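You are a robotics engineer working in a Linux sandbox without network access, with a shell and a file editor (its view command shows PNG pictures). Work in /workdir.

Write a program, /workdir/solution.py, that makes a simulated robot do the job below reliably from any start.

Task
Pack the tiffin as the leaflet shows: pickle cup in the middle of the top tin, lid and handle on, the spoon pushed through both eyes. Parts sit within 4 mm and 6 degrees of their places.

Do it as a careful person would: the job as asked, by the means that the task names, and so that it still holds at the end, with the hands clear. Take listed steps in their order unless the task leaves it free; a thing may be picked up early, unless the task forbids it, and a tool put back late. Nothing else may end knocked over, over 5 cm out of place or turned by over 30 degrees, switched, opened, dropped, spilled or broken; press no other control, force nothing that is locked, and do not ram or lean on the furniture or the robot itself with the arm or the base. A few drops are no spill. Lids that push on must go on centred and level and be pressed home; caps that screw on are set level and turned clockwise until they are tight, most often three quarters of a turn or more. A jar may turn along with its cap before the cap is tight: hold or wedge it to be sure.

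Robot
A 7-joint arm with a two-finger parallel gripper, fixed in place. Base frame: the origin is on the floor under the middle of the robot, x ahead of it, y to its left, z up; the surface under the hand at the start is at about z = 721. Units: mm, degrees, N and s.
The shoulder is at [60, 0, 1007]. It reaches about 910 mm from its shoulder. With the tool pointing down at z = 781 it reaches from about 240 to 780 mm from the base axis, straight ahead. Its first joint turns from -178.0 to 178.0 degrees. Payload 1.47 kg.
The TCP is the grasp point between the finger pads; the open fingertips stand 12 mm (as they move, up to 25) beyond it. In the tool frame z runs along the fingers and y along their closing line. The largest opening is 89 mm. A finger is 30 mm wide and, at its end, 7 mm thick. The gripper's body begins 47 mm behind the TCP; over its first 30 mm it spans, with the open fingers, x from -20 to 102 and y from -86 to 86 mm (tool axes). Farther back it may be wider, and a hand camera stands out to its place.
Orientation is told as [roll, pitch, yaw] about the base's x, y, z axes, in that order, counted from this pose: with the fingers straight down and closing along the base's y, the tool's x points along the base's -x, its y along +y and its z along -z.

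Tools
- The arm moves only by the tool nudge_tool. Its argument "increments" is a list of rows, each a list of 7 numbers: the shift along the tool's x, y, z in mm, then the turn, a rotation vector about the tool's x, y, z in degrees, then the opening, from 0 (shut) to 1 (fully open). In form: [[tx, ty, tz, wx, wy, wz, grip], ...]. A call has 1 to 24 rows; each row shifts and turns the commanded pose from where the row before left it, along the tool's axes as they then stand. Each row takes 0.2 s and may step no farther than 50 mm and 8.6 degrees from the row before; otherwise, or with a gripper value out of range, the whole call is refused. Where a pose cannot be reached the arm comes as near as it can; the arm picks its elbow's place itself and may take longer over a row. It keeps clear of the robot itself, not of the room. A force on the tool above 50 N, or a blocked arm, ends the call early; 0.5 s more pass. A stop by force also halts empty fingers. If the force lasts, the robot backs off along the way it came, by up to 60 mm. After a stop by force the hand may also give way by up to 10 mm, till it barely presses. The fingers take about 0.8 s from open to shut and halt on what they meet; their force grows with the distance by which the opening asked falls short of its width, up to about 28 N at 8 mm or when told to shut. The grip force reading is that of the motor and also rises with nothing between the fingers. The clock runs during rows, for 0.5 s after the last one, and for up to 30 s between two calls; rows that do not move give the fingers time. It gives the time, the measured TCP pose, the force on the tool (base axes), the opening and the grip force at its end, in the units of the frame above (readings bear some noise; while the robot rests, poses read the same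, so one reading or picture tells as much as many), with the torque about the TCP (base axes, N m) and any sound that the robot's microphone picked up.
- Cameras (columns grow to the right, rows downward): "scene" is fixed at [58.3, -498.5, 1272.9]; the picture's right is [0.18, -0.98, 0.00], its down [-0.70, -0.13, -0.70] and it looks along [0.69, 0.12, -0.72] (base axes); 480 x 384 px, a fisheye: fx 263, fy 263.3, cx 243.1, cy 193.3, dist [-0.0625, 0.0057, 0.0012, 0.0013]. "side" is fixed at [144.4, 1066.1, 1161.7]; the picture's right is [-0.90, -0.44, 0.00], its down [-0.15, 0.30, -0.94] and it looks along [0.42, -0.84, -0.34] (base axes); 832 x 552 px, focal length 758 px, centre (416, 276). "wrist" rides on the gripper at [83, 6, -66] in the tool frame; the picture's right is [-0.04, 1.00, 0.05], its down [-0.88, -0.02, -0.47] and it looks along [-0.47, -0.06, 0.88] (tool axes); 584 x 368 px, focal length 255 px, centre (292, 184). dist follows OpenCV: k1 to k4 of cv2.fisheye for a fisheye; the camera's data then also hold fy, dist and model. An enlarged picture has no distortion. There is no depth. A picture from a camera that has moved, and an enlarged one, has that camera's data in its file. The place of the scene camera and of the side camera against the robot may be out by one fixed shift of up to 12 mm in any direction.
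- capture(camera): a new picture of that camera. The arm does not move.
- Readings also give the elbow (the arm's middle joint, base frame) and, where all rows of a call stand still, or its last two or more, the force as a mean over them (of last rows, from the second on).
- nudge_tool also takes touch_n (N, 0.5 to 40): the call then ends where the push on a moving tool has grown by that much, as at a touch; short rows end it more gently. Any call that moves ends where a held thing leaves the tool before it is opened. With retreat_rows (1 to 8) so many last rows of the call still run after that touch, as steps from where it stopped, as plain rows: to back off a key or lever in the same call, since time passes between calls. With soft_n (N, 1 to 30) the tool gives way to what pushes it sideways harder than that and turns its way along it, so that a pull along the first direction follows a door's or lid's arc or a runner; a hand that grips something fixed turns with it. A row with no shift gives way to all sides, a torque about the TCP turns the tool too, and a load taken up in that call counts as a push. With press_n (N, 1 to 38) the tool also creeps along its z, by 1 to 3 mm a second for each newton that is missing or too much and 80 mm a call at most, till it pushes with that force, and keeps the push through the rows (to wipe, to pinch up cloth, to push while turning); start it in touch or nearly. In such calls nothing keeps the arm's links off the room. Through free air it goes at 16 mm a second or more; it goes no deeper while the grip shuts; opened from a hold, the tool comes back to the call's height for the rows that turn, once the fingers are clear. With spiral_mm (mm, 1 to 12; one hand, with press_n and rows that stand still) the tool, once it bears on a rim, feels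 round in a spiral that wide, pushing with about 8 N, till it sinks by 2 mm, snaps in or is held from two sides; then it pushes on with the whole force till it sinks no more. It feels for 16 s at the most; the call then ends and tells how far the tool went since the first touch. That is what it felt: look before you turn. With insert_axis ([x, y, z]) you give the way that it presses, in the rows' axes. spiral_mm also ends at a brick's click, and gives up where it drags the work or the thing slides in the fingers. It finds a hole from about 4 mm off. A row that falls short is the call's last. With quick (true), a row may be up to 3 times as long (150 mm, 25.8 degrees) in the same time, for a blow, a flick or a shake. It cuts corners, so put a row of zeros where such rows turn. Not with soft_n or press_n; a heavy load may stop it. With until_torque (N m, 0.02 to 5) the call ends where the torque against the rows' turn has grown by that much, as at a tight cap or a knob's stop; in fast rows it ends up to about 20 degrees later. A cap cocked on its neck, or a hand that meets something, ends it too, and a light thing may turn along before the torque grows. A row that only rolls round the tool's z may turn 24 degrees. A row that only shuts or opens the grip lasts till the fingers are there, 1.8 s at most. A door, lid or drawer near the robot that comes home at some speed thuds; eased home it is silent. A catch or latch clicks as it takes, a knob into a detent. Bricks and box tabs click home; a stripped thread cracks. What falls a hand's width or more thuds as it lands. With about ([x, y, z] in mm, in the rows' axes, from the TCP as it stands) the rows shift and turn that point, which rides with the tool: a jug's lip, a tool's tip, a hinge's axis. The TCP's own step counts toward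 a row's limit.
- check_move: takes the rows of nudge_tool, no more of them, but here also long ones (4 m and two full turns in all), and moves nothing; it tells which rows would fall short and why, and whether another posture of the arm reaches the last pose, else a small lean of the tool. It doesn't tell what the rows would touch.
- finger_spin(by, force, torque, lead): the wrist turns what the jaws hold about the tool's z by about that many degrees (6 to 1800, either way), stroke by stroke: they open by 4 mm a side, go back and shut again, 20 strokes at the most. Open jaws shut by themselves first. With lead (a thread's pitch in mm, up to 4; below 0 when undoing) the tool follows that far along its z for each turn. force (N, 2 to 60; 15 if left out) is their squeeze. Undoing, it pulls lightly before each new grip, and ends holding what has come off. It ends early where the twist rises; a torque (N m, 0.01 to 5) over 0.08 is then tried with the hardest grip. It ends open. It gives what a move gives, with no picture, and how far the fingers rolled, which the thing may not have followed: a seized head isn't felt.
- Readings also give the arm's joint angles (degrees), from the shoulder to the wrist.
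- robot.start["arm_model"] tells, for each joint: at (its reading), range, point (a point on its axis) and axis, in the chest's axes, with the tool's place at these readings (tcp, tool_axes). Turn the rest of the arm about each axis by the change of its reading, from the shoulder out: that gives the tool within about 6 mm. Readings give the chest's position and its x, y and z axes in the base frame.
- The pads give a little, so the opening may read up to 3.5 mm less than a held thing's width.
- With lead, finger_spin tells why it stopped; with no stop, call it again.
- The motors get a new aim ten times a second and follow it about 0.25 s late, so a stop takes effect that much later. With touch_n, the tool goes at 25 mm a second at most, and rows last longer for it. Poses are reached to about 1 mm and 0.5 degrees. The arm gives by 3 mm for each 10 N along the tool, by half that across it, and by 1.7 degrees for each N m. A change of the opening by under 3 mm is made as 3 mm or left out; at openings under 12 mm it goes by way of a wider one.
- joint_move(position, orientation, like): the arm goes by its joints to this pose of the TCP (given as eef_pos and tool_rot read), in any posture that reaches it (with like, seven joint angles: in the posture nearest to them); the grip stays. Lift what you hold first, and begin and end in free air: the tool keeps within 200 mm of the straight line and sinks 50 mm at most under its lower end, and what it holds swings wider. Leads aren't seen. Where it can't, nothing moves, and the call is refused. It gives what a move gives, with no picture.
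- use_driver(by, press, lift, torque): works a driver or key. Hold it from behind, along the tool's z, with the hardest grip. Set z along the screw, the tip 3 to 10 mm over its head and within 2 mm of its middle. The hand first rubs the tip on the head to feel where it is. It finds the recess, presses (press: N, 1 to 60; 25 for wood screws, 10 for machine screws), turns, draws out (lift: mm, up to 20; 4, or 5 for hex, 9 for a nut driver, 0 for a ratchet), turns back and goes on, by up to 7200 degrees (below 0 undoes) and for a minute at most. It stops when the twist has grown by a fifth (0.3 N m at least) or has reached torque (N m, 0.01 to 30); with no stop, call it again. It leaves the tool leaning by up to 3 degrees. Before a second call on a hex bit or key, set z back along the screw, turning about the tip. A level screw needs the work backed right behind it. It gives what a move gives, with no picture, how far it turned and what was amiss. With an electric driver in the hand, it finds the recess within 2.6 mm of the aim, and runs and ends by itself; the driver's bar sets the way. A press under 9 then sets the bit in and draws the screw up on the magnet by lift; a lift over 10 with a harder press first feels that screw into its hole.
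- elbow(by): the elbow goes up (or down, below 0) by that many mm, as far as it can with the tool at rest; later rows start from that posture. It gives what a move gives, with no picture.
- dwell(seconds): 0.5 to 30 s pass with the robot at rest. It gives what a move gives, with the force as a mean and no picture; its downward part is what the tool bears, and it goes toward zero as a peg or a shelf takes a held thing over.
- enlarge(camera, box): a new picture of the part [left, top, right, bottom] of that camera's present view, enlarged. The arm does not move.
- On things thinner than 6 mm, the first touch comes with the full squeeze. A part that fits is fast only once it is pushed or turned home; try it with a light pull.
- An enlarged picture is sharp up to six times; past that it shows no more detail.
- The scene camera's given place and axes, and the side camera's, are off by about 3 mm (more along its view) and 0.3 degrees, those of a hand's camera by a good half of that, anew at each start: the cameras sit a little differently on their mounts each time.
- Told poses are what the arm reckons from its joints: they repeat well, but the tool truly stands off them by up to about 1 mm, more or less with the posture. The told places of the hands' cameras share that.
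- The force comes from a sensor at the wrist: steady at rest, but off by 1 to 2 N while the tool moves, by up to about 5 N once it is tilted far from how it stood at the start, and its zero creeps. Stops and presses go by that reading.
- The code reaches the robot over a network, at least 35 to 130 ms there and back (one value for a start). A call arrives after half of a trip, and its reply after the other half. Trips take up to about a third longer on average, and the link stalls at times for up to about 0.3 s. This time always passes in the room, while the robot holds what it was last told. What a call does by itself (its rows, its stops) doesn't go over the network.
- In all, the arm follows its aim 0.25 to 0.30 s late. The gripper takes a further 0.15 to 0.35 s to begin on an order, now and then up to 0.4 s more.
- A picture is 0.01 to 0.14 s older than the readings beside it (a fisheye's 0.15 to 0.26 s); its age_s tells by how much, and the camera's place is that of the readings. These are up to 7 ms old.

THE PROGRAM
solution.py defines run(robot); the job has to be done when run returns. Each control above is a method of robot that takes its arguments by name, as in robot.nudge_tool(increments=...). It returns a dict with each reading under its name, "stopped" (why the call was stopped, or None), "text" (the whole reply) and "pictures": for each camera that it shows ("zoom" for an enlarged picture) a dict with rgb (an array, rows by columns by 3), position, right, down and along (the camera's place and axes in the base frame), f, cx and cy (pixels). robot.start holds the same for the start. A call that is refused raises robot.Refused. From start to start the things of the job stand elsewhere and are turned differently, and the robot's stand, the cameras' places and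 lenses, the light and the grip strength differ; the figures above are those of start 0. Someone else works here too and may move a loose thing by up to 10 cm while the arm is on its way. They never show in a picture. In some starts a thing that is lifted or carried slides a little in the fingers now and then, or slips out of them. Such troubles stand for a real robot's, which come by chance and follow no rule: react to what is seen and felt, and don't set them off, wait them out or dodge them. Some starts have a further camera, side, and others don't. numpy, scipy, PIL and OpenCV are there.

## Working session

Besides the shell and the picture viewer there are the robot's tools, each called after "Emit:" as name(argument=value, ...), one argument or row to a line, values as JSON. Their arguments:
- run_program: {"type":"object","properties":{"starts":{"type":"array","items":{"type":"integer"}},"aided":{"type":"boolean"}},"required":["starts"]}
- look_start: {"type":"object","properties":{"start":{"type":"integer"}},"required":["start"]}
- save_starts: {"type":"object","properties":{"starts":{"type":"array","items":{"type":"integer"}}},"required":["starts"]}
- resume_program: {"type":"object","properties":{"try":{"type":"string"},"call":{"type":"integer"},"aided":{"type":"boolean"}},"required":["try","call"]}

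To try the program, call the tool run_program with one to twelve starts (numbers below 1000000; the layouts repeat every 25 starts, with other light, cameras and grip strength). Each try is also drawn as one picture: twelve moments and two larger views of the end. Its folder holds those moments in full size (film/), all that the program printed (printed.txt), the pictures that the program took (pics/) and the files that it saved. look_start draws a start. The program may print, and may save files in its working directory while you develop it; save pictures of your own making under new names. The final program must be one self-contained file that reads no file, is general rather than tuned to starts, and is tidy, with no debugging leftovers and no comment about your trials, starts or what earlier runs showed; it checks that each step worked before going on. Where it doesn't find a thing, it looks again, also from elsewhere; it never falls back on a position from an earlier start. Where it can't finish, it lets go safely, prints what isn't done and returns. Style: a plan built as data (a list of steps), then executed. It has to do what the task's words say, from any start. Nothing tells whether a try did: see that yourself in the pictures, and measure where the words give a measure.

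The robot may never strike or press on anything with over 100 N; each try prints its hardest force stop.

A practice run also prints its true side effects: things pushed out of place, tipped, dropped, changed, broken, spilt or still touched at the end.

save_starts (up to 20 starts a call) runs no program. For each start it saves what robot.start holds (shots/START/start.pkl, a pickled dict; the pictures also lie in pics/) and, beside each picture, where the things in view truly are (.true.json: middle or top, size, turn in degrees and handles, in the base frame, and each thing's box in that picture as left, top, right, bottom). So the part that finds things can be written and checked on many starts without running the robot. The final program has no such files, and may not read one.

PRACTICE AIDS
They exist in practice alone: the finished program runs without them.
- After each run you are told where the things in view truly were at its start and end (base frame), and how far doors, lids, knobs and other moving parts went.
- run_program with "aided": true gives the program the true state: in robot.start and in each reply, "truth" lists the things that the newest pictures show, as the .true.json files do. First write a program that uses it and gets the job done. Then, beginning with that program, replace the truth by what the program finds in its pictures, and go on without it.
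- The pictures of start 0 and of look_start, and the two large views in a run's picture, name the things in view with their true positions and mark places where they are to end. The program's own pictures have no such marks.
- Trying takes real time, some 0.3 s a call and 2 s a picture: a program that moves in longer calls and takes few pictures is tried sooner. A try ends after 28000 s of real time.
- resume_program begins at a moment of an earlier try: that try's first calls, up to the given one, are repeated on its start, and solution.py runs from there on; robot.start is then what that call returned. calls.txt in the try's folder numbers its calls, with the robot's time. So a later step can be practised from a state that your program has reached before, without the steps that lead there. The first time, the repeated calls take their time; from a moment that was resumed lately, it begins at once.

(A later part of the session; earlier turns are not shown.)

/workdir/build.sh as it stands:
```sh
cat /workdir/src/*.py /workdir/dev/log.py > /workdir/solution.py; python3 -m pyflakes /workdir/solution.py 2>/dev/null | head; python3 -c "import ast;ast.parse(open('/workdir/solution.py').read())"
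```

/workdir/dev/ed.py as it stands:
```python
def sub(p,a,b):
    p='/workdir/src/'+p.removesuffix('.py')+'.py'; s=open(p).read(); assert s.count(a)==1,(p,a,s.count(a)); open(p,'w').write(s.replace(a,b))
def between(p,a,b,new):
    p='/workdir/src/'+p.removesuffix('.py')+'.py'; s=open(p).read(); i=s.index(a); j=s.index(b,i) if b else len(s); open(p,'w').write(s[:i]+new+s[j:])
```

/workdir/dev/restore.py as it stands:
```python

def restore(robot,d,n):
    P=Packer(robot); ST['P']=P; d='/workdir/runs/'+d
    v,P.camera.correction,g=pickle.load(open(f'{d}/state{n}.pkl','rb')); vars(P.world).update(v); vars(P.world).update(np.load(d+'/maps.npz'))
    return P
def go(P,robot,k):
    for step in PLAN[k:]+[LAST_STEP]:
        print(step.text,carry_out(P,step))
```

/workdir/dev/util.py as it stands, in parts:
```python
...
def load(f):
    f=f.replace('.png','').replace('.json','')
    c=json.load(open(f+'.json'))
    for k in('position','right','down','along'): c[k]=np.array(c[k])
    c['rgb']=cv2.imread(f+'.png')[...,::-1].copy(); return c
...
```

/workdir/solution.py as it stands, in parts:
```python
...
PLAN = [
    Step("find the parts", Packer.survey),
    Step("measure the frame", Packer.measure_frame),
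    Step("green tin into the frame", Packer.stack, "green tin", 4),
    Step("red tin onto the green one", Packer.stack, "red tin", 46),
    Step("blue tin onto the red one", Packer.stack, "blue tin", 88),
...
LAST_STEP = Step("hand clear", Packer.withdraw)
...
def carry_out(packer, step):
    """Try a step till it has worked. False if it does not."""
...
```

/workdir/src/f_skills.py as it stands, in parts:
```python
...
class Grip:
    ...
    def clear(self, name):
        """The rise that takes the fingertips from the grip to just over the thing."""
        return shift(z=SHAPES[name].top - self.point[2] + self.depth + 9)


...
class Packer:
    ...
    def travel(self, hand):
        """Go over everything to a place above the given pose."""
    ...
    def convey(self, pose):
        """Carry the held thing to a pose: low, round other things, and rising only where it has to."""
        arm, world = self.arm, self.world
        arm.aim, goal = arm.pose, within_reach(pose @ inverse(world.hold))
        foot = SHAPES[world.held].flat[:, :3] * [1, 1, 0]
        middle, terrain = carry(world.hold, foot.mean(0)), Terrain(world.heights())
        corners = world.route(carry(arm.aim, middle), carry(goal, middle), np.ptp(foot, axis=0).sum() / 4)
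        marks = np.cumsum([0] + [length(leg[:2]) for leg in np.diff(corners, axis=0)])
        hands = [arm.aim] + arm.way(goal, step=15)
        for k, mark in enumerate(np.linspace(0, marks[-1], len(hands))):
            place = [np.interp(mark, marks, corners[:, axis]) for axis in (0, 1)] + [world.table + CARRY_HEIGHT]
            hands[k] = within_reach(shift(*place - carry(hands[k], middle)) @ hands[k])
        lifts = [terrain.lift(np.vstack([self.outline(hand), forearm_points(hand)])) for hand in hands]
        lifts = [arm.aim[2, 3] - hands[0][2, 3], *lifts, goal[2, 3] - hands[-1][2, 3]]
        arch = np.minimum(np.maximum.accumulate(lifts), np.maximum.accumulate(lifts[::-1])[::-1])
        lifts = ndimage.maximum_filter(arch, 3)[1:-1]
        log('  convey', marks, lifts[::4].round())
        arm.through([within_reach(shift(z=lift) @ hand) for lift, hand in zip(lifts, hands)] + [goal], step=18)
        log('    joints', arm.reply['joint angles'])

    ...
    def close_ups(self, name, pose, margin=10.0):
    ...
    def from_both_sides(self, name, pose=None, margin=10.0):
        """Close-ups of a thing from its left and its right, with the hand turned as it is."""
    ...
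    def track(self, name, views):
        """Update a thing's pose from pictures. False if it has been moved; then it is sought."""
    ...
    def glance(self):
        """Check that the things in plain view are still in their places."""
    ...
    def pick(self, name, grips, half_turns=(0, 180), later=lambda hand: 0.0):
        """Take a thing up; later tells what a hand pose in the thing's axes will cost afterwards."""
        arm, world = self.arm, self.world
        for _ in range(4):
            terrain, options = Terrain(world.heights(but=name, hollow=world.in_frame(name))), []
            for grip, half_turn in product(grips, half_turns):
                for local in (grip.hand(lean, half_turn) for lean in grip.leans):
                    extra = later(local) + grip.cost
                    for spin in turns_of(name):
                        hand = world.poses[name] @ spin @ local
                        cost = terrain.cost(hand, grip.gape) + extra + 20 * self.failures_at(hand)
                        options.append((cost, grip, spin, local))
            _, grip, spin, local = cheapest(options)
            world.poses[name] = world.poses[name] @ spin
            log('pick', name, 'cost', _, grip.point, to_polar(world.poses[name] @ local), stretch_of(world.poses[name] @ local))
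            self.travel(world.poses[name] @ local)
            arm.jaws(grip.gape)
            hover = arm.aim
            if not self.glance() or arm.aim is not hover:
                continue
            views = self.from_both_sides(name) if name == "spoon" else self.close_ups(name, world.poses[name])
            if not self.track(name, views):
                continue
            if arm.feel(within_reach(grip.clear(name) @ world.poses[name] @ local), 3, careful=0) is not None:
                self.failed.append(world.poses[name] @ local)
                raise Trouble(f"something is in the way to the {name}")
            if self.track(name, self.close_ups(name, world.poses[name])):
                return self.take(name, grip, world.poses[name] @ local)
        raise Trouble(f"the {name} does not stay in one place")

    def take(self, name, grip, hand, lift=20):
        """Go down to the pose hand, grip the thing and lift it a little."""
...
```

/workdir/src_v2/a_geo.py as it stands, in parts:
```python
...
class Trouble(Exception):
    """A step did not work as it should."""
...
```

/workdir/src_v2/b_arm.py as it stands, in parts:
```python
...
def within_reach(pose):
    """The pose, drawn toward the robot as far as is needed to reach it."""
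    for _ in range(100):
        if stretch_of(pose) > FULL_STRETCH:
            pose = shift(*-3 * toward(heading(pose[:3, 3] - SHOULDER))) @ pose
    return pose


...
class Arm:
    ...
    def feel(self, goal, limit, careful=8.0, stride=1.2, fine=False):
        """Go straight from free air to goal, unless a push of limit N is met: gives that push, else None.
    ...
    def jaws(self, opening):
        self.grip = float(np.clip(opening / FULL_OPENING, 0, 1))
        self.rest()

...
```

```bash
cd /workdir/dev && cat > e1.py <<'EOF'
from ed import *
F='f_skills'
sub(F,'''        arm, world = self.arm, self.world
        for _ in range(4):
            terrain, options''','''        arm, world, all_in_place = self.arm, self.world, False
        for _ in range(4):
            terrain, options''')
between(F,'            self.travel(world.poses[name] @ local)\n','        raise Trouble(f"the {name} does not stay in one place")','''            hand = world.poses[name] @ local
            self.travel(hand)
            arm.jaws(grip.gape)
            hover = arm.aim
            all_in_place = all_in_place or self.glance()
            if arm.aim is not hover:
                continue
            views = self.from_both_sides(name) if name == "spoon" else self.close_ups(name, world.poses[name])
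            if self.track(name, views):
                if arm.feel(within_reach(grip.clear(name) @ world.poses[name] @ local), 3, careful=0) is not None:
                    self.failed.append(hand)
                    raise Trouble(f"something is in the way to the {name}")
                if self.track(name, self.close_ups(name, world.poses[name])):
                    return self.take(name, grip, world.poses[name] @ local)
            self.failed.append(hand)
''')
EOF
python3 e1.py && cd .. && sed -n 313,350p src/f_skills.py && sh build.sh
```

```text
    # -------------------------------- taking and leaving

    def failures_at(self, hand):
        """How often a grip has failed at this place; it counts twice with the hand turned the same way."""
        return sum(length(difference(hand, old)[:k]) < 12 for old in self.failed for k in (3, 6))

    def pick(self, name, grips, half_turns=(0, 180), later=lambda hand: 0.0):
        """Take a thing up; later tells what a hand pose in the thing's axes will cost afterwards."""
        arm, world, all_in_place = self.arm, self.world, False
        for _ in range(4):
            terrain, options = Terrain(world.heights(but=name, hollow=world.in_frame(name))), []
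            for grip, half_turn in product(grips, half_turns):
                for local in (grip.hand(lean, half_turn) for lean in grip.leans):
                    extra = later(local) + grip.cost
                    for spin in turns_of(name):
                        hand = world.poses[name] @ spin @ local
                        cost = terrain.cost(hand, grip.gape) + extra + 20 * self.failures_at(hand)
                        options.append((cost, grip, spin, local))
            _, grip, spin, local = cheapest(options)
            world.poses[name] = world.poses[name] @ spin
            log('pick', name, 'cost', _, grip.point, to_polar(world.poses[name] @ local), stretch_of(world.poses[name] @ local))
            hand = world.poses[name] @ local
            self.travel(hand)
            arm.jaws(grip.gape)
            hover = arm.aim
            all_in_place = all_in_place or self.glance()
            if arm.aim is not hover:
                continue
            views = self.from_both_sides(name) if name == "spoon" else self.close_ups(name, world.poses[name])
            if self.track(name, views):
                if arm.feel(within_reach(grip.clear(name) @ world.poses[name] @ local), 3, careful=0) is not None:
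                    self.failed.append(hand)
                    raise Trouble(f"something is in the way to the {name}")
                if self.track(name, self.close_ups(name, world.poses[name])):
                    return self.take(name, grip, world.poses[name] @ local)
            self.failed.append(hand)
        raise Trouble(f"the {name} does not stay in one place")
```

Emit:
run_program(
  starts=[427,424,422],
  aided=true,
)

```text
start 427: the program ran to its end; ended at 1170 s after 847 calls; force stops 0; side effects: none; picture: runs/067_start427/film.png
truly, at the start (base frame, mm): tiffin frame middle [567.0, 363.0, 823.0], turned -81.0 degrees; green tiffin tin middle [555.0, 578.0, 759.0], turned -50.0 degrees; red tiffin tin middle [513.0, 183.0, 759.0], turned 129.0 degrees; blue tiffin tin middle [412.0, 506.0, 759.0], turned 82.0 degrees; pickle cup middle [601.0, 272.0, 748.0], turned 165.0 degrees; tiffin lid middle [331.0, 211.0, 748.0], turned -147.0 degrees; tiffin handle middle [433.0, 380.0, 764.0], turned 72.0 degrees; locking spoon middle [304.0, 402.0, 753.0], turned -87.0 degrees
truly, at the end (base frame, mm): tiffin frame middle [567.0, 363.0, 823.0], turned -81.0 degrees; green tiffin tin middle [568.0, 364.0, 763.0], turned -92.0 degrees; red tiffin tin middle [568.0, 363.0, 805.0], turned -154.0 degrees; blue tiffin tin middle [567.0, 363.0, 847.0], turned 91.0 degrees; pickle cup middle [567.0, 364.0, 848.0], turned 3.0 degrees; tiffin lid middle [567.0, 363.0, 878.0], turned -108.0 degrees; tiffin handle middle [567.0, 364.0, 921.0], turned 99.0 degrees; locking spoon middle [571.0, 344.0, 895.0], turned -82.0 degrees; leaflet middle [770.0, 439.0, 867.0], turned -91.0 degrees
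The tiffin is packed.

start 424: the program ran to its end; ended at 1155 s after 886 calls; force stops 0; side effects: none; picture: runs/067_start424/film.png
truly, at the start (base frame, mm): tiffin frame middle [619.0, 409.0, 806.0], turned 21.0 degrees; green tiffin tin middle [575.0, 583.0, 742.0], turned 60.0 degrees; red tiffin tin middle [606.0, 253.0, 742.0], turned 48.0 degrees; blue tiffin tin middle [378.0, 573.0, 742.0], turned 178.0 degrees; pickle cup middle [525.0, 344.0, 731.0], turned -84.0 degrees; tiffin lid middle [424.0, 201.0, 732.0], turned -148.0 degrees; tiffin handle middle [430.0, 403.0, 747.0], turned -68.0 degrees; locking spoon middle [369.0, 384.0, 736.0], turned -88.0 degrees
truly, at the end (base frame, mm): tiffin frame middle [619.0, 409.0, 806.0], turned 21.0 degrees; green tiffin tin middle [620.0, 410.0, 746.0], turned -46.0 degrees; red tiffin tin middle [620.0, 410.0, 788.0], turned 39.0 degrees; blue tiffin tin middle [621.0, 409.0, 830.0], turned 119.0 degrees; pickle cup middle [620.0, 409.0, 831.0], turned -73.0 degrees; tiffin lid middle [621.0, 409.0, 862.0], turned -147.0 degrees; tiffin handle middle [620.0, 410.0, 904.0], turned -160.0 degrees; locking spoon middle [600.0, 402.0, 879.0], turned -160.0 degrees; spoon rest middle [352.0, 370.0, 727.0], turned 122.0 degrees; leaflet middle [829.0, 477.0, 851.0], turned -85.0 degrees; stirring spoon middle [343.0, 707.0, 784.0], turned -75.0 degrees
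spoon off its rest, attempt 1: the fingers do not get down beside the spoon
The tiffin is packed.

start 422: the program ran to its end; ended at 1105 s after 848 calls; force stops 0; side effects: none; picture: runs/067_start422/film.png
truly, at the start (base frame, mm): tiffin frame middle [514.0, 450.0, 814.0], turned -90.0 degrees; green tiffin tin middle [335.0, 700.0, 750.0], turned 2.0 degrees; red tiffin tin middle [558.0, 316.0, 750.0], turned -93.0 degrees; blue tiffin tin middle [530.0, 636.0, 750.0], turned -43.0 degrees; pickle cup middle [383.0, 567.0, 739.0], turned 15.0 degrees; tiffin lid middle [259.0, 325.0, 739.0], turned -17.0 degrees; tiffin handle middle [397.0, 413.0, 755.0], turned -102.0 degrees; locking spoon middle [323.0, 522.0, 741.0], turned -95.0 degrees
truly, at the end (base frame, mm): tiffin frame middle [514.0, 450.0, 814.0], turned -90.0 degrees; green tiffin tin middle [514.0, 451.0, 754.0], turned -59.0 degrees; red tiffin tin middle [515.0, 450.0, 796.0], turned -163.0 degrees; blue tiffin tin middle [514.0, 450.0, 838.0], turned -71.0 degrees; pickle cup middle [514.0, 451.0, 839.0], turned 74.0 degrees; tiffin lid middle [514.0, 451.0, 869.0], turned -7.0 degrees; tiffin handle middle [514.0, 450.0, 912.0], turned -90.0 degrees; locking spoon middle [514.0, 430.0, 887.0], turned -91.0 degrees; leaflet middle [747.0, 484.0, 859.0], turned -87.0 degrees; spoon rest middle [307.0, 505.0, 735.0], turned -118.0 degrees
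The tiffin is packed.
```

```bash
cd /workdir && sed -n '/STEP pickle/,/take: opening/p' runs/067_start427/log.txt | grep "glance\|pick\|SOUGHT\|track" | cut -c1-150; cat runs/06[37]*/log.txt runs/059*/log.txt | grep glance | awk '$NF<0.6{print $4,$5,$6}' | sort | uniq -c
```

```text
[342 469s] STEP pickle cup into the middle of the blue tin
[343 471s] pick cup cost 52.97 (0, 0, 20) [ 26.52 604.68 764.24 126.52   6.43  -4.76] 509.12
[350 481s]     glance cup 0.99
[350 481s]     glance handle 0.87
[350 481s]     glance spoon 0.79
[351 481s]   track cup 0.98 [ 0.08  0.18  0.    0.    0.   -0.  ] err [ 0.1 -0.5 -1. ] 0.0 tilt 0 f25.jpg
[355 493s]   track cup 0.98 [ 0.96  0.08  0.    0.    0.   -0.  ] err [ 0.2  0.5 -1. ] 0.0 tilt 0 f26.jpg
      1 spoon 0.54 
```

```bash
cd /workdir && cat > dev/r16.py <<'EOF'
import sys
_refit=refit; N=[0]
def refit(name,*a,**k):
    pose,share=_refit(name,*a,**k); who=sys._getframe(1).f_code.co_name
    if who=='glance' and name=='cup': share=0.0
    if who=='track' and name=='cup' and N[0]<1: N[0]+=1; share=0.0
    return pose,share
def _run(robot):
    P=restore(robot,'067_start427',342)
    print(carry_out(P,PLAN[5]),carry_out(P,LAST_STEP))
EOF
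cat src/*.py dev/log.py dev/restore.py dev/r16.py > solution.py
```

```text
(no output)
```

Emit:
resume_program(
  try="067_start427",
  call=342,
  aided=true,
)

```text
start 427: the program ran to its end; ended at 713 s after 170 calls; force stops 0; side effects: none; picture: runs/068_start427/film.png
truly, at the start (base frame, mm): tiffin frame middle [567.0, 363.0, 823.0], turned -81.0 degrees; green tiffin tin middle [555.0, 578.0, 759.0], turned -50.0 degrees; red tiffin tin middle [513.0, 183.0, 759.0], turned 129.0 degrees; blue tiffin tin middle [412.0, 506.0, 759.0], turned 82.0 degrees; pickle cup middle [601.0, 272.0, 748.0], turned 165.0 degrees; tiffin lid middle [331.0, 211.0, 748.0], turned -147.0 degrees; tiffin handle middle [433.0, 380.0, 764.0], turned 72.0 degrees; locking spoon middle [304.0, 402.0, 753.0], turned -87.0 degrees
truly, at the end (base frame, mm): tiffin frame middle [567.0, 363.0, 823.0], turned -81.0 degrees; green tiffin tin middle [567.0, 364.0, 763.0], turned -91.0 degrees; red tiffin tin middle [567.0, 363.0, 805.0], turned -154.0 degrees; blue tiffin tin middle [567.0, 363.0, 847.0], turned 92.0 degrees; pickle cup middle [567.0, 363.0, 848.0], turned -36.0 degrees; tiffin lid middle [331.0, 211.0, 748.0], turned -147.0 degrees; tiffin handle middle [433.0, 380.0, 764.0], turned 72.0 degrees; locking spoon middle [304.0, 402.0, 753.0], turned -87.0 degrees; leaflet middle [770.0, 439.0, 867.0], turned -91.0 degrees; spoon rest middle [317.0, 389.0, 744.0], turned -81.0 degrees
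True True
```

```bash
cd /workdir && grep "glance\|pick\|SOUGHT\|track cup\|take" runs/068_start427/log.txt | cut -c1-130; python3 dev/final.py | tail -3 && cp solution.py dev/final_v4.py; grep -n "class Terrain" -A48 src/e_world.py | grep -A22 "def cost"
```

```text
[1 0s] STEP pickle cup into the middle of the blue tin
[2 471s] pick cup cost 52.97 (0, 0, 20) [ 26.52 604.68 764.24 126.52   6.43  -4.76] 509.12
[9 480s]     glance cup 0.0
[19 489s]   SOUGHT cup [601.34 271.19 734.08] 0.0 err [ 0.3 -0.8 -0.9] -0.0 tilt 0
[19 489s] pick cup cost 52.7 (0, 0, 20) [ 26.5  604.61 764.36 126.5    6.43  -4.76] 509.06
[22 498s]   track cup 0.0 [ 0.38  0.16  0.    0.    0.   -0.  ] err [ 0.3 -0.4 -0.9] 0.0 tilt 0 f01.jpg
[32 505s]   SOUGHT cup [601.24 271.   734.  ] 0.0 err [ 0.2 -1.  -1. ] -0.0 tilt 0
[32 505s] pick cup cost 76.59 (0, 0, 20) [ 26.32 604.97 764.89  96.32  14.91  -1.65] 525.31
[35 514s]   track cup 0.91 [-0.62  0.09  0.    0.    0.   -0.  ] err [ 0.1 -0.4 -1. ] -0.0 tilt 0 f02.jpg
[39 525s]   track cup 0.98 [-0.79 -0.04  0.    0.    0.   -0.  ] err [-0.2  0.3 -1. ] -0.0 tilt 0 f03.jpg
[49 540s]   take: short by 0.61
[50 542s]   take: opening 40.0 22.0
[76 589s] pick cup cost 3.45 (0, 0, 20) [ 23.71 481.91 763.42   3.71   0.     0.  ] 405.93
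[83 596s]     glance handle 0.92
[83 596s]     glance spoon 0.82
[83 596s]     glance cup 0.0
[93 601s]   SOUGHT cup [502.01 193.19 733.97] 0.0 err [ 0.  -0.8 -1. ] 0.0 tilt 0
[93 601s] pick cup cost 3.45 (0, 0, 20) [ 23.61 482.39 763.09   3.61   0.     0.  ] 406.4
[96 606s]   track cup 0.94 [ 0.22 -0.26  0.    0.    0.    0.  ] err [-0.3 -0.6 -1. ] -0.0 tilt 0 f06.jpg
[100 618s]   track cup 0.97 [0.5  0.09 0.   0.   0.   0.  ] err [-0.7 -0.9 -1. ] -0.0 tilt 0 f07.jpg
[110 633s]   take: short by 0.41
[111 635s]   take: opening 39.2 16.5
unused arg lay_out step
unused arg withdraw step
1815 lines
81-    def cost(self, hand, opening):
82-        effort = strain(hand)
83-        if effort == np.inf:
84-            return effort
85-        points = np.vstack([carry(hand, hand_points(opening)), forearm_points(hand)])
86-        cells = cells_of(points)
87-        return effort + sum(weight * np.log1p((points[:, 2] < layer[cells]).sum()) for layer, weight in self.layers)
88-
89-    def lift(self, points):
90-        """How far points have to rise to be well clear."""
91-        return max(0.0, float((self.layers[-1][0][cells_of(points)] - points[:, 2]).max()))
92-
93-
94-class World:
95-    """Where things are believed to be."""
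96-
97-    def __init__(self):
98-        self.table = 725.0                  # only a first guess, till the survey measures it
99-        self.poses = {}                     # the frame and all loose things
100-        self.packed = {}                    # for what is in the frame, its pose in the frame's axes
101-        self.held, self.hold = None, None   # what is in the hand, and its pose in the tool's axes
102-        self.clutter = solid_heights([])
103-        self.area = solid_heights([])       # a stretch that is known to be table
```

Emit:
run_program(
  starts=[432,433,434,435,436,437,438,439,440,441],
)

```text
start 432: the program ran to its end; ended at 1196 s after 884 calls; force stops 0; side effects: none; picture: runs/069_start432/film.png
truly, at the start (base frame, mm): tiffin frame middle [444.0, 219.0, 807.0], turned -72.0 degrees; green tiffin tin middle [563.0, 589.0, 743.0], turned 163.0 degrees; red tiffin tin middle [391.0, 570.0, 743.0], turned 11.0 degrees; blue tiffin tin middle [554.0, 309.0, 743.0], turned -13.0 degrees; pickle cup middle [597.0, 448.0, 732.0], turned -174.0 degrees; tiffin lid middle [320.0, 221.0, 732.0], turned -84.0 degrees; tiffin handle middle [417.0, 416.0, 748.0], turned -65.0 degrees; locking spoon middle [319.0, 396.0, 725.0], turned -102.0 degrees; spoon rest middle [321.0, 382.0, 728.0], turned -52.0 degrees; stirring spoon middle [370.0, 728.0, 785.0], turned -56.0 degrees; stirring spoon middle [345.0, 765.0, 785.0], turned -56.0 degrees
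truly, at the end (base frame, mm): tiffin frame middle [444.0, 219.0, 807.0], turned -72.0 degrees; green tiffin tin middle [445.0, 220.0, 747.0], turned 128.0 degrees; red tiffin tin middle [445.0, 219.0, 789.0], turned 51.0 degrees; blue tiffin tin middle [444.0, 219.0, 831.0], turned 35.0 degrees; pickle cup middle [444.0, 220.0, 832.0], turned -145.0 degrees; tiffin lid middle [444.0, 220.0, 862.0], turned -145.0 degrees; tiffin handle middle [444.0, 219.0, 905.0], turned -71.0 degrees; locking spoon middle [449.0, 200.0, 880.0], turned -72.0 degrees
spoon off its rest, attempt 1: the fingers do not get down beside the spoon
The tiffin is packed.

start 433: the program ran to its end; ended at 1164 s after 890 calls; force stops 0; side effects: none; picture: runs/069_start433/film.png
truly, at the start (base frame, mm): tiffin frame middle [635.0, 313.0, 813.0], turned -178.0 degrees; green tiffin tin middle [656.0, 129.0, 749.0], turned -155.0 degrees; red tiffin tin middle [438.0, 523.0, 749.0], turned -97.0 degrees; blue tiffin tin middle [583.0, 476.0, 749.0], turned 2.0 degrees; pickle cup middle [547.0, 380.0, 738.0], turned 17.0 degrees; tiffin lid middle [404.0, 167.0, 739.0], turned 118.0 degrees; tiffin handle middle [537.0, 163.0, 754.0], turned 62.0 degrees; locking spoon middle [374.0, 332.0, 743.0], turned -110.0 degrees; spoon rest middle [371.0, 322.0, 734.0], turned -80.0 degrees; stirring spoon middle [439.0, 629.0, 791.0], turned -85.0 degrees
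truly, at the end (base frame, mm): tiffin frame middle [635.0, 313.0, 813.0], turned -178.0 degrees; green tiffin tin middle [635.0, 313.0, 753.0], turned -134.0 degrees; red tiffin tin middle [635.0, 313.0, 795.0], turned -125.0 degrees; blue tiffin tin middle [635.0, 314.0, 837.0], turned -37.0 degrees; pickle cup middle [635.0, 314.0, 838.0], turned -111.0 degrees; tiffin lid middle [635.0, 314.0, 869.0], turned 109.0 degrees; tiffin handle middle [635.0, 313.0, 911.0], turned -179.0 degrees; locking spoon middle [615.0, 313.0, 886.0], turned -178.0 degrees; spoon rest middle [371.0, 322.0, 734.0], turned -80.0 degrees; stirring spoon middle [439.0, 629.0, 791.0], turned -85.0 degrees; stirring spoon middle [435.0, 673.0, 791.0], turned -85.0 degrees; leaflet middle [865.0, 340.0, 858.0], turned -100.0 degrees
spoon off its rest, attempt 1: the fingers do not get down beside the spoon
The tiffin is packed.

start 434: the program ran to its end; ended at 1190 s after 877 calls; force stops 0; side effects: none; picture: runs/069_start434/film.png
truly, at the start (base frame, mm): tiffin frame middle [487.0, 51.0, 816.0], turned -129.0 degrees; green tiffin tin middle [705.0, 277.0, 752.0], turned 148.0 degrees; red tiffin tin middle [717.0, 54.0, 752.0], turned -85.0 degrees; blue tiffin tin middle [334.0, 45.0, 752.0], turned 71.0 degrees; pickle cup middle [361.0, 334.0, 741.0], turned 90.0 degrees; tiffin lid middle [338.0, 220.0, 741.0], turned 7.0 degrees; tiffin handle middle [529.0, 162.0, 757.0], turned 180.0 degrees; locking spoon middle [508.0, 267.0, 734.0], turned -165.0 degrees; leaflet middle [545.0, -144.0, 860.0], turned -178.0 degrees
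truly, at the end (base frame, mm): tiffin frame middle [487.0, 51.0, 816.0], turned -129.0 degrees; green tiffin tin middle [488.0, 51.0, 756.0], turned 149.0 degrees; red tiffin tin middle [488.0, 51.0, 798.0], turned -58.0 degrees; blue tiffin tin middle [488.0, 51.0, 840.0], turned -39.0 degrees; pickle cup middle [488.0, 51.0, 841.0], turned 70.0 degrees; tiffin lid middle [488.0, 51.0, 871.0], turned -3.0 degrees; tiffin handle middle [489.0, 51.0, 914.0], turned -129.0 degrees; locking spoon middle [500.0, 66.0, 889.0], turned 52.0 degrees; spoon rest middle [503.0, 259.0, 737.0], turned -128.0 degrees; stirring spoon middle [810.0, 285.0, 794.0], turned -168.0 degrees; leaflet middle [545.0, -144.0, 860.0], turned -178.0 degrees; stirring spoon middle [853.0, 295.0, 794.0], turned -168.0 degrees; green pot lid middle [832.0, 139.0, 741.0], turned -61.0 degrees; carrier handle middle [905.0, 307.0, 805.0], turned -78.0 degrees; spoon block middle [860.0, 297.0, 746.0], turned -168.0 degrees; white pot lid middle [838.0, 43.0, 741.0], turned -50.0 degrees
spoon off its rest, attempt 1: the fingers do not get down beside the spoon
The tiffin is packed.

start 435: the program ran to its end; ended at 1276 s after 1001 calls; force stops 0; side effects: none; picture: runs/069_start435/film.png
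truly, at the start (base frame, mm): tiffin frame middle [671.0, -2.0, 812.0], turned -145.0 degrees; green tiffin tin middle [767.0, 169.0, 748.0], turned -164.0 degrees; red tiffin tin middle [659.0, 269.0, 748.0], turned -59.0 degrees; blue tiffin tin middle [548.0, -157.0, 748.0], turned 158.0 degrees; pickle cup middle [583.0, 119.0, 737.0], turned 62.0 degrees; tiffin lid middle [480.0, -35.0, 737.0], turned -9.0 degrees; tiffin handle middle [389.0, 141.0, 753.0], turned 46.0 degrees; locking spoon middle [495.0, 154.0, 742.0], turned -139.0 degrees; spoon rest middle [485.0, 163.0, 733.0], turned 73.0 degrees; leaflet middle [824.0, -140.0, 857.0], turned -133.0 degrees
truly, at the end (base frame, mm): 
lid on, pressed home, attempt 1: stopped in row 4: the held thing left the tool; the commanded pose is now the measured one
spoon off its rest, attempt 1: the fingers do not get down beside the spoon
spoon through both eyes, attempt 1: stopped in row 5: the held thing left the tool; the commanded pose is now the measured one
The tiffin is packed.

start 436: the program ran to its end; ended at 1256 s after 917 calls; force stops 0; side effects: none; picture: runs/069_start436/film.png
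truly, at the start (base frame, mm): tiffin frame middle [595.0, 9.0, 819.0], turned -23.0 degrees; green tiffin tin middle [485.0, -113.0, 755.0], turned -23.0 degrees; red tiffin tin middle [683.0, 97.0, 755.0], turned -142.0 degrees; blue tiffin tin middle [617.0, 266.0, 755.0], turned 136.0 degrees; pickle cup middle [844.0, 140.0, 744.0], turned -134.0 degrees; tiffin lid middle [359.0, -10.0, 745.0], turned 67.0 degrees; tiffin handle middle [539.0, 108.0, 760.0], turned -138.0 degrees; locking spoon middle [472.0, 200.0, 746.0], turned -123.0 degrees; leaflet middle [778.0, -121.0, 864.0], turned -131.0 degrees
truly, at the end (base frame, mm): tiffin frame middle [595.0, 9.0, 819.0], turned -23.0 degrees; green tiffin tin middle [595.0, 9.0, 759.0], turned -23.0 degrees; red tiffin tin middle [596.0, 9.0, 801.0], turned -175.0 degrees; blue tiffin tin middle [596.0, 9.0, 843.0], turned 84.0 degrees; pickle cup middle [596.0, 9.0, 844.0], turned 95.0 degrees; tiffin lid middle [596.0, 9.0, 875.0], turned 55.0 degrees; tiffin handle middle [595.0, 10.0, 917.0], turned 157.0 degrees; locking spoon middle [576.0, 17.0, 892.0], turned 157.0 degrees; spoon rest middle [473.0, 178.0, 740.0], turned -100.0 degrees; leaflet middle [778.0, -121.0, 864.0], turned -131.0 degrees
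The tiffin is packed.

start 437: the program ran to its end; ended at 1635 s after 1208 calls; force stops 0; side effects: none; picture: runs/069_start437/film.png
truly, at the start (base frame, mm): tiffin frame middle [448.0, 530.0, 804.0], turned -103.0 degrees; green tiffin tin middle [495.0, 729.0, 740.0], turned 6.0 degrees; red tiffin tin middle [300.0, 685.0, 740.0], turned -98.0 degrees; blue tiffin tin middle [498.0, 370.0, 740.0], turned 75.0 degrees; pickle cup middle [354.0, 491.0, 729.0], turned 170.0 degrees; tiffin lid middle [347.0, 339.0, 729.0], turned -32.0 degrees; tiffin handle middle [384.0, 614.0, 745.0], turned 12.0 degrees; locking spoon middle [200.0, 506.0, 730.0], turned -85.0 degrees; spoon rest middle [214.0, 496.0, 725.0], turned -50.0 degrees
truly, at the end (base frame, mm): tiffin frame middle [448.0, 530.0, 804.0], turned -103.0 degrees; green tiffin tin middle [449.0, 530.0, 744.0], turned -26.0 degrees; red tiffin tin middle [449.0, 531.0, 786.0], turned -151.0 degrees; blue tiffin tin middle [449.0, 531.0, 828.0], turned 142.0 degrees; pickle cup middle [449.0, 532.0, 829.0], turned 77.0 degrees; tiffin lid middle [449.0, 531.0, 859.0], turned -25.0 degrees; tiffin handle middle [449.0, 531.0, 902.0], turned 77.0 degrees; locking spoon middle [444.0, 511.0, 877.0], turned -103.0 degrees; spoon rest middle [214.0, 496.0, 725.0], turned -50.0 degrees; leaflet middle [696.0, 583.0, 849.0], turned -94.0 degrees
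green tin into the frame, attempt 1: the green tin or the frame does not stay in one place
green tin into the frame, attempt 2: the green tin does not go into its place
The tiffin is packed.

start 438: the program ran to its end; ended at 1211 s after 872 calls; force stops 0; side effects: none; picture: runs/069_start438/film.png
truly, at the start (base frame, mm): tiffin frame middle [614.0, 394.0, 809.0], turned -90.0 degrees; green tiffin tin middle [599.0, 599.0, 745.0], turned 120.0 degrees; red tiffin tin middle [601.0, 237.0, 745.0], turned 28.0 degrees; blue tiffin tin middle [457.0, 609.0, 745.0], turned -106.0 degrees; pickle cup middle [328.0, 456.0, 734.0], turned -97.0 degrees; tiffin lid middle [361.0, 217.0, 734.0], turned 15.0 degrees; tiffin handle middle [479.0, 437.0, 750.0], turned 90.0 degrees; locking spoon middle [396.0, 420.0, 735.0], turned -86.0 degrees; spoon rest middle [382.0, 404.0, 730.0], turned -131.0 degrees
truly, at the end (base frame, mm): tiffin frame middle [614.0, 394.0, 809.0], turned -90.0 degrees; green tiffin tin middle [615.0, 395.0, 749.0], turned 69.0 degrees; red tiffin tin middle [615.0, 395.0, 791.0], turned 9.0 degrees; blue tiffin tin middle [614.0, 394.0, 833.0], turned -176.0 degrees; pickle cup middle [615.0, 394.0, 834.0], turned -67.0 degrees; tiffin lid middle [614.0, 394.0, 864.0], turned 45.0 degrees; tiffin handle middle [614.0, 394.0, 907.0], turned 90.0 degrees; locking spoon middle [614.0, 374.0, 882.0], turned -91.0 degrees; leaflet middle [828.0, 449.0, 854.0], turned -100.0 degrees; spoon rest middle [382.0, 404.0, 730.0], turned -131.0 degrees
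The tiffin is packed.

start 439: the program ran to its end; ended at 1350 s after 991 calls; force stops 0; side effects: none; picture: runs/069_start439/film.png
truly, at the start (base frame, mm): tiffin frame middle [538.0, 312.0, 823.0], turned -98.0 degrees; green tiffin tin middle [554.0, 153.0, 759.0], turned 98.0 degrees; red tiffin tin middle [395.0, 463.0, 759.0], turned -168.0 degrees; blue tiffin tin middle [584.0, 505.0, 759.0], turned 98.0 degrees; pickle cup middle [466.0, 384.0, 748.0], turned 40.0 degrees; tiffin lid middle [373.0, 139.0, 748.0], turned -21.0 degrees; tiffin handle middle [384.0, 269.0, 764.0], turned -72.0 degrees; locking spoon middle [289.0, 368.0, 740.0], turned -98.0 degrees; spoon rest middle [290.0, 361.0, 744.0], turned -66.0 degrees; stirring spoon middle [338.0, 633.0, 801.0], turned -72.0 degrees; stirring spoon middle [324.0, 675.0, 801.0], turned -72.0 degrees; spoon block middle [321.0, 682.0, 753.0], turned -72.0 degrees; green pot lid middle [473.0, 638.0, 748.0], turned 59.0 degrees; carrier handle middle [307.0, 726.0, 811.0], turned 18.0 degrees; spacer sleeve middle [412.0, 683.0, 752.0], turned 17.0 degrees
truly, at the end (base frame, mm): tiffin frame middle [538.0, 312.0, 823.0], turned -98.0 degrees; green tiffin tin middle [539.0, 312.0, 763.0], turned 171.0 degrees; red tiffin tin middle [539.0, 312.0, 805.0], turned -163.0 degrees; blue tiffin tin middle [539.0, 313.0, 847.0], turned 114.0 degrees; pickle cup middle [539.0, 312.0, 848.0], turned 171.0 degrees; tiffin lid middle [539.0, 313.0, 878.0], turned 12.0 degrees; tiffin handle middle [538.0, 313.0, 921.0], turned -98.0 degrees; locking spoon middle [535.0, 292.0, 895.0], turned -99.0 degrees; leaflet middle [781.0, 382.0, 867.0], turned -85.0 degrees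; spoon rest middle [290.0, 361.0, 744.0], turned -66.0 degrees
blue tin onto the red one, attempt 1: stopped in row 17: the held thing left the tool; the commanded pose is now the measured one
handle over both posts, attempt 1: stopped in row 9: the held thing left the tool; the commanded pose is now the measured one
handle over both posts, attempt 2: found the toppled handle instead of the handle
spoon off its rest, attempt 1: the fingers do not get down beside the spoon
The tiffin is packed.

start 440: the program ran to its end; ended at 1175 s after 868 calls; force stops 0; side effects: none; picture: runs/069_start440/film.png
truly, at the start (base frame, mm): tiffin frame middle [568.0, 373.0, 820.0], turned -85.0 degrees; green tiffin tin middle [614.0, 548.0, 756.0], turned -46.0 degrees; red tiffin tin middle [633.0, 210.0, 756.0], turned 30.0 degrees; blue tiffin tin middle [471.0, 615.0, 756.0], turned 134.0 degrees; pickle cup middle [326.0, 408.0, 745.0], turned -112.0 degrees; tiffin lid middle [370.0, 232.0, 745.0], turned -26.0 degrees; tiffin handle middle [450.0, 364.0, 761.0], turned -87.0 degrees; locking spoon middle [389.0, 415.0, 750.0], turned -89.0 degrees
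truly, at the end (base frame, mm): tiffin frame middle [568.0, 373.0, 820.0], turned -85.0 degrees; green tiffin tin middle [568.0, 374.0, 760.0], turned -61.0 degrees; red tiffin tin middle [568.0, 374.0, 802.0], turned 133.0 degrees; blue tiffin tin middle [568.0, 375.0, 844.0], turned -130.0 degrees; pickle cup middle [569.0, 375.0, 845.0], turned -46.0 degrees; tiffin lid middle [568.0, 375.0, 875.0], turned 9.0 degrees; tiffin handle middle [568.0, 374.0, 918.0], turned -86.0 degrees; locking spoon middle [570.0, 353.0, 893.0], turned -85.0 degrees; leaflet middle [838.0, 382.0, 865.0], turned -82.0 degrees; spoon rest middle [391.0, 404.0, 741.0], turned -86.0 degrees
The tiffin is packed.

start 441: the program ran to its end; ended at 1128 s after 859 calls; force stops 1, the hardest at 50 N; side effects: none; picture: runs/069_start441/film.png
truly, at the start (base frame, mm): tiffin frame middle [454.0, 404.0, 807.0], turned -23.0 degrees; green tiffin tin middle [199.0, 452.0, 743.0], turned -70.0 degrees; red tiffin tin middle [336.0, 573.0, 743.0], turned 29.0 degrees; blue tiffin tin middle [562.0, 303.0, 743.0], turned -60.0 degrees; pickle cup middle [279.0, 638.0, 732.0], turned -19.0 degrees; tiffin lid middle [430.0, 174.0, 732.0], turned -29.0 degrees; tiffin handle middle [372.0, 363.0, 748.0], turned -52.0 degrees; locking spoon middle [293.0, 327.0, 737.0], turned -47.0 degrees; spoon rest middle [296.0, 324.0, 728.0], turned -47.0 degrees
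truly, at the end (base frame, mm): tiffin frame middle [454.0, 404.0, 807.0], turned -23.0 degrees; green tiffin tin middle [455.0, 405.0, 747.0], turned -172.0 degrees; red tiffin tin middle [455.0, 404.0, 789.0], turned -43.0 degrees; blue tiffin tin middle [455.0, 405.0, 831.0], turned -123.0 degrees; pickle cup middle [455.0, 405.0, 832.0], turned -91.0 degrees; tiffin lid middle [455.0, 405.0, 862.0], turned -58.0 degrees; tiffin handle middle [453.0, 405.0, 905.0], turned 157.0 degrees; locking spoon middle [436.0, 413.0, 880.0], turned 157.0 degrees; spoon rest middle [296.0, 324.0, 728.0], turned -47.0 degrees; stirring spoon middle [77.0, 543.0, 785.0], turned -34.0 degrees; stirring spoon middle [40.0, 568.0, 785.0], turned -34.0 degrees; green pot lid middle [180.0, 666.0, 732.0], turned -7.0 degrees; white pot lid middle [251.0, 710.0, 732.0], turned 51.0 degrees; carrier handle middle [-5.0, 597.0, 796.0], turned 56.0 degrees; leaflet middle [614.0, 641.0, 852.0], turned -46.0 degrees; spoon block middle [33.0, 571.0, 737.0], turned -34.0 degrees
spoon through both eyes, attempt 1: stopped in row 3: the force on the tool passed its limit at 50 N (the readings are from after the stop); the commanded pose is now the measured one
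The tiffin is packed.
```

```bash
cd /workdir && awk '$2>800 && $2<1030 {printf "%s:%.1f%s ", $1,$2-t,($4=="enlarge"?"e":"")} {t=$2}' runs/069_start441/calls.txt; echo; echo; awk '$2>130 && $2<700 && $4=="enlarge" {if ($1!=p+1) printf "%s@%d ", $1,$2; p=$1}' runs/069_start437/calls.txt; tail -2 runs/069_start435/calls.txt
```

```text
616:5.4 617:1.6 618:0.1e 619:0.1e 620:1.0 621:1.4 622:1.4 623:1.4 624:1.4 625:1.4 626:1.4 627:1.6 628:1.4 629:1.4 630:2.0 631:1.6 632:5.6 633:1.0 634:1.4 635:3.6 636:1.4 637:1.4 638:1.4 639:1.4 640:1.4 641:1.4 642:1.4 643:1.4 644:1.4 645:1.3 646:1.4 647:1.4 648:1.4 649:1.0 650:1.8 651:1.4 652:1.4 653:4.1 654:2.6 655:1.6 656:0.1e 657:0.1e 658:0.1e 659:2.0 660:0.1e 661:0.1e 662:0.1e 663:1.6 664:3.0 665:1.8 666:0.0e 667:0.1e 668:0.1e 669:0.1e 670:1.6 671:0.1e 672:0.1e 673:2.0 674:0.1e 675:0.1e 676:1.6 677:1.5 678:5.3 679:5.4 680:2.4 681:0.1e 682:0.1e 683:1.0 684:1.4 685:1.2 686:1.4 687:1.4 688:1.4 689:1.4 690:1.4 691:1.4 692:1.4 693:1.8 694:1.6 695:0.1e 696:0.0e 697:5.6 698:1.0 699:0.1e 700:0.0e 701:1.9 702:1.4 703:1.4 704:1.4 705:1.4 706:1.4 707:1.4 708:1.4 709:1.4 710:1.4 711:1.4 712:1.4 713:1.3 714:1.4 715:1.4 716:1.4 717:1.4 718:1.4 719:1.4 720:1.4 721:1.5 722:1.4 723:1.4 724:1.4 725:1.4 726:1.4 727:1.0 728:1.6 729:1.6 730:1.4 731:1.4 732:1.4 733:1.4 734:1.4 735:1.4 736:1.4 737:1.4 738:1.3 739:1.4 740:1.4 741:1.4 742:1.4 743:1.4 744:1.4 745:1.4 746:1.4 747:1.4 748:1.4 749:1.0 750:1.4 751:5.2 752:1.4 753:1.4 754:1.0 755:1.4 756:1.4 757:1.4 758:1.4 759:1.4 760:1.4 761:1.4 762:1.3 763:1.4 764:1.1 765:1.3 766:2.1 767:2.0 768:1.2 769:1.6 770:0.1e 771:0.0e 772:2.1 773:0.0e 774:0.1e 775:1.6 

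111@136 124@154 126@158 152@199 160@211 173@229 176@237 184@247 189@250 194@255 199@258 204@261 209@266 214@269 219@272 226@283 251@323 259@334 272@353 275@361 297@393 311@412 320@423 329@435 338@446 346@456 355@467 364@478 372@488 381@499 390@511 398@521 407@532 411@542 437@584 445@595 458@614 461@622 469@630 474@633 479@638 502@671 1000 1274.1 s nudge_tool
1001 1275.9 s nudge_tool
```

View /workdir/runs/069_start437/film.png

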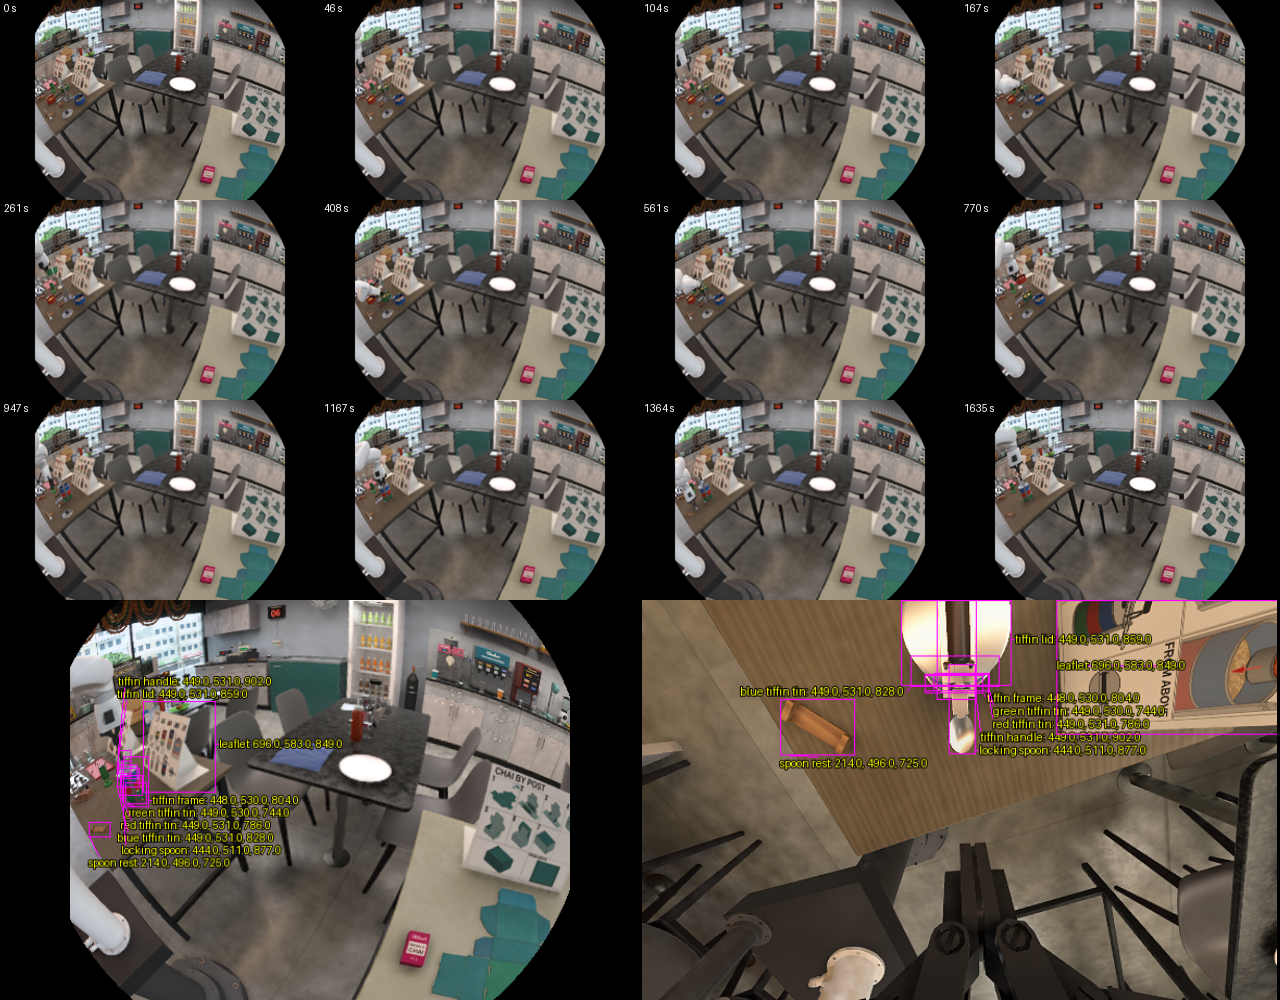

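```bash
cd /workdir && cat > /tmp/probe.py <<'EOF'
def run(robot):
    s=robot.start
    print('\n'.join(l for l in s['text'].split('\n') if not l.startswith(('chest','elbow','joints allow')))[:900])
    robot.capture(camera='wrist')
EOF
cp /tmp/probe.py solution.py; python3 - <<'EOF'
import json,glob
for f in sorted(glob.glob('/workdir/runs/069_start437/pics/*_zoom.json'),key=lambda f:int(f.split('/')[-1].split('_')[0])):
    n=int(f.split('/')[-1].split('_')[0])
    d=json.load(open(f))
    if 115<n<500 and abs(d['f']-459)>60: print(n,int(d['position'][2]),int(d['f']),end=' | ')
EOF
```

```text
124 1037 762 | 129 897 373 | 144 894 347 | 147 946 355 | 181 1046 790 | 186 898 375 | 200 894 350 | 204 1076 357 | 205 1076 952 | 206 1076 1296 | 207 1076 1296 | 223 1075 356 | 224 1075 943 | 225 1075 1296 | 226 1075 1296 | 239 1076 357 | 240 1076 943 | 241 1076 1296 | 242 1076 1296 | 257 947 357 | 288 1047 790 | 293 896 374 | 307 893 348 | 310 1075 353 | 311 1075 952 | 312 1075 1296 | 313 1075 1296 | 334 894 355 | 349 887 353 | 358 887 355 | 368 887 354 | 377 886 355 | 386 886 353 | 395 887 353 | 404 886 355 | 413 886 355 | 422 886 355 | 432 886 355 | 440 886 355 | 450 886 355 | 454 946 355 | 485 1046 784 | 490 899 376 | 
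```

Emit:
resume_program(
  try="069_start441",
  call=765,
)

```text
start 441: the program ran to its end; ended at 1015 s after 1 calls; force stops 1, the hardest at 50 N; side effects: none; picture: runs/070_start441/film.png
truly, at the start (base frame, mm): tiffin frame middle [454.0, 404.0, 807.0], turned -23.0 degrees; green tiffin tin middle [199.0, 452.0, 743.0], turned -70.0 degrees; red tiffin tin middle [336.0, 573.0, 743.0], turned 29.0 degrees; blue tiffin tin middle [562.0, 303.0, 743.0], turned -60.0 degrees; pickle cup middle [279.0, 638.0, 732.0], turned -19.0 degrees; tiffin lid middle [430.0, 174.0, 732.0], turned -29.0 degrees; tiffin handle middle [372.0, 363.0, 748.0], turned -52.0 degrees; locking spoon middle [293.0, 327.0, 737.0], turned -47.0 degrees; spoon rest middle [296.0, 324.0, 728.0], turned -47.0 degrees
truly, at the end (base frame, mm): tiffin frame middle [454.0, 404.0, 807.0], turned -23.0 degrees; green tiffin tin middle [455.0, 405.0, 747.0], turned -172.0 degrees; red tiffin tin middle [455.0, 404.0, 789.0], turned -43.0 degrees; blue tiffin tin middle [455.0, 405.0, 831.0], turned -123.0 degrees; pickle cup middle [455.0, 405.0, 832.0], turned -91.0 degrees; tiffin lid middle [455.0, 405.0, 862.0], turned -58.0 degrees; tiffin handle middle [453.0, 405.0, 905.0], turned 157.0 degrees; locking spoon middle [423.0, 419.0, 880.0], turned 156.0 degrees; spoon rest middle [296.0, 324.0, 728.0], turned -47.0 degrees; leaflet middle [614.0, 641.0, 852.0], turned -46.0 degrees; stirring spoon middle [77.0, 543.0, 785.0], turned -34.0 degrees; white pot lid middle [251.0, 710.0, 732.0], turned 51.0 degrees; green pot lid middle [180.0, 666.0, 732.0], turned -7.0 degrees; stirring spoon middle [40.0, 568.0, 785.0], turned -34.0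 degrees; spoon block middle [33.0, 571.0, 737.0], turned -34.0 degrees; white sugar pot middle [193.0, 778.0, 754.0], turned 55.0 degrees
time: 1014.5
eef_pos: [383.6, 434.5, 908.0]
tool_rot: [-0.3, 5.4, 157.6]
contact_force: [-0.7, -0.3, -0.3]
mean force: [-0.68, -0.3, -0.47]
moment: [0.04, -0.12, -0.01]
opening: 0.0
grasp_force: 22.3
joint angles: [83.6, 18.2, -31.4, 107.4, 5.1, 55.5, 73.2]
stops so far: 1, the hardest at 50 N
```

Emit:
resume_program(
  try="069_start441",
  call=763,
)

```text
start 441: the program ran to its end; ended at 1012 s after 1 calls; force stops 0; side effects: tiffin spoon is still touched; picture: runs/071_start441/film.png
truly, at the start (base frame, mm): tiffin frame middle [454.0, 404.0, 807.0], turned -23.0 degrees; green tiffin tin middle [199.0, 452.0, 743.0], turned -70.0 degrees; red tiffin tin middle [336.0, 573.0, 743.0], turned 29.0 degrees; blue tiffin tin middle [562.0, 303.0, 743.0], turned -60.0 degrees; pickle cup middle [279.0, 638.0, 732.0], turned -19.0 degrees; tiffin lid middle [430.0, 174.0, 732.0], turned -29.0 degrees; tiffin handle middle [372.0, 363.0, 748.0], turned -52.0 degrees; locking spoon middle [293.0, 327.0, 737.0], turned -47.0 degrees; spoon rest middle [296.0, 324.0, 728.0], turned -47.0 degrees
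truly, at the end (base frame, mm): tiffin frame middle [454.0, 404.0, 807.0], turned -23.0 degrees; green tiffin tin middle [455.0, 405.0, 747.0], turned -172.0 degrees; red tiffin tin middle [455.0, 404.0, 789.0], turned -43.0 degrees; blue tiffin tin middle [455.0, 405.0, 831.0], turned -123.0 degrees; pickle cup middle [455.0, 405.0, 832.0], turned -91.0 degrees; tiffin lid middle [455.0, 405.0, 862.0], turned -58.0 degrees; tiffin handle middle [455.0, 404.0, 905.0], turned 157.0 degrees; locking spoon middle [423.0, 418.0, 880.0], turned 158.0 degrees; spoon rest middle [296.0, 324.0, 728.0], turned -47.0 degrees; leaflet middle [614.0, 641.0, 852.0], turned -46.0 degrees; stirring spoon middle [77.0, 543.0, 785.0], turned -34.0 degrees; white pot lid middle [251.0, 710.0, 732.0], turned 51.0 degrees; green pot lid middle [180.0, 666.0, 732.0], turned -7.0 degrees; stirring spoon middle [40.0, 568.0, 785.0], turned -34.0 degrees; spoon block middle [33.0, 571.0, 737.0], turned -34.0 degrees; white sugar pot middle [193.0, 778.0, 754.0], turned 55.0 degrees
time: 1012.1
eef_pos: [382.7, 434.0, 906.5]
tool_rot: [-0.2, 5.4, 157.6]
contact_force: [-0.5, -0.3, -0.5]
mean force: [-0.63, -0.32, -0.51]
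moment: [0.02, -0.09, -0.01]
opening: 14.8
grasp_force: 28.0
joint angles: [83.7, 18.1, -31.4, 107.7, 5.1, 55.2, 73.3]
```

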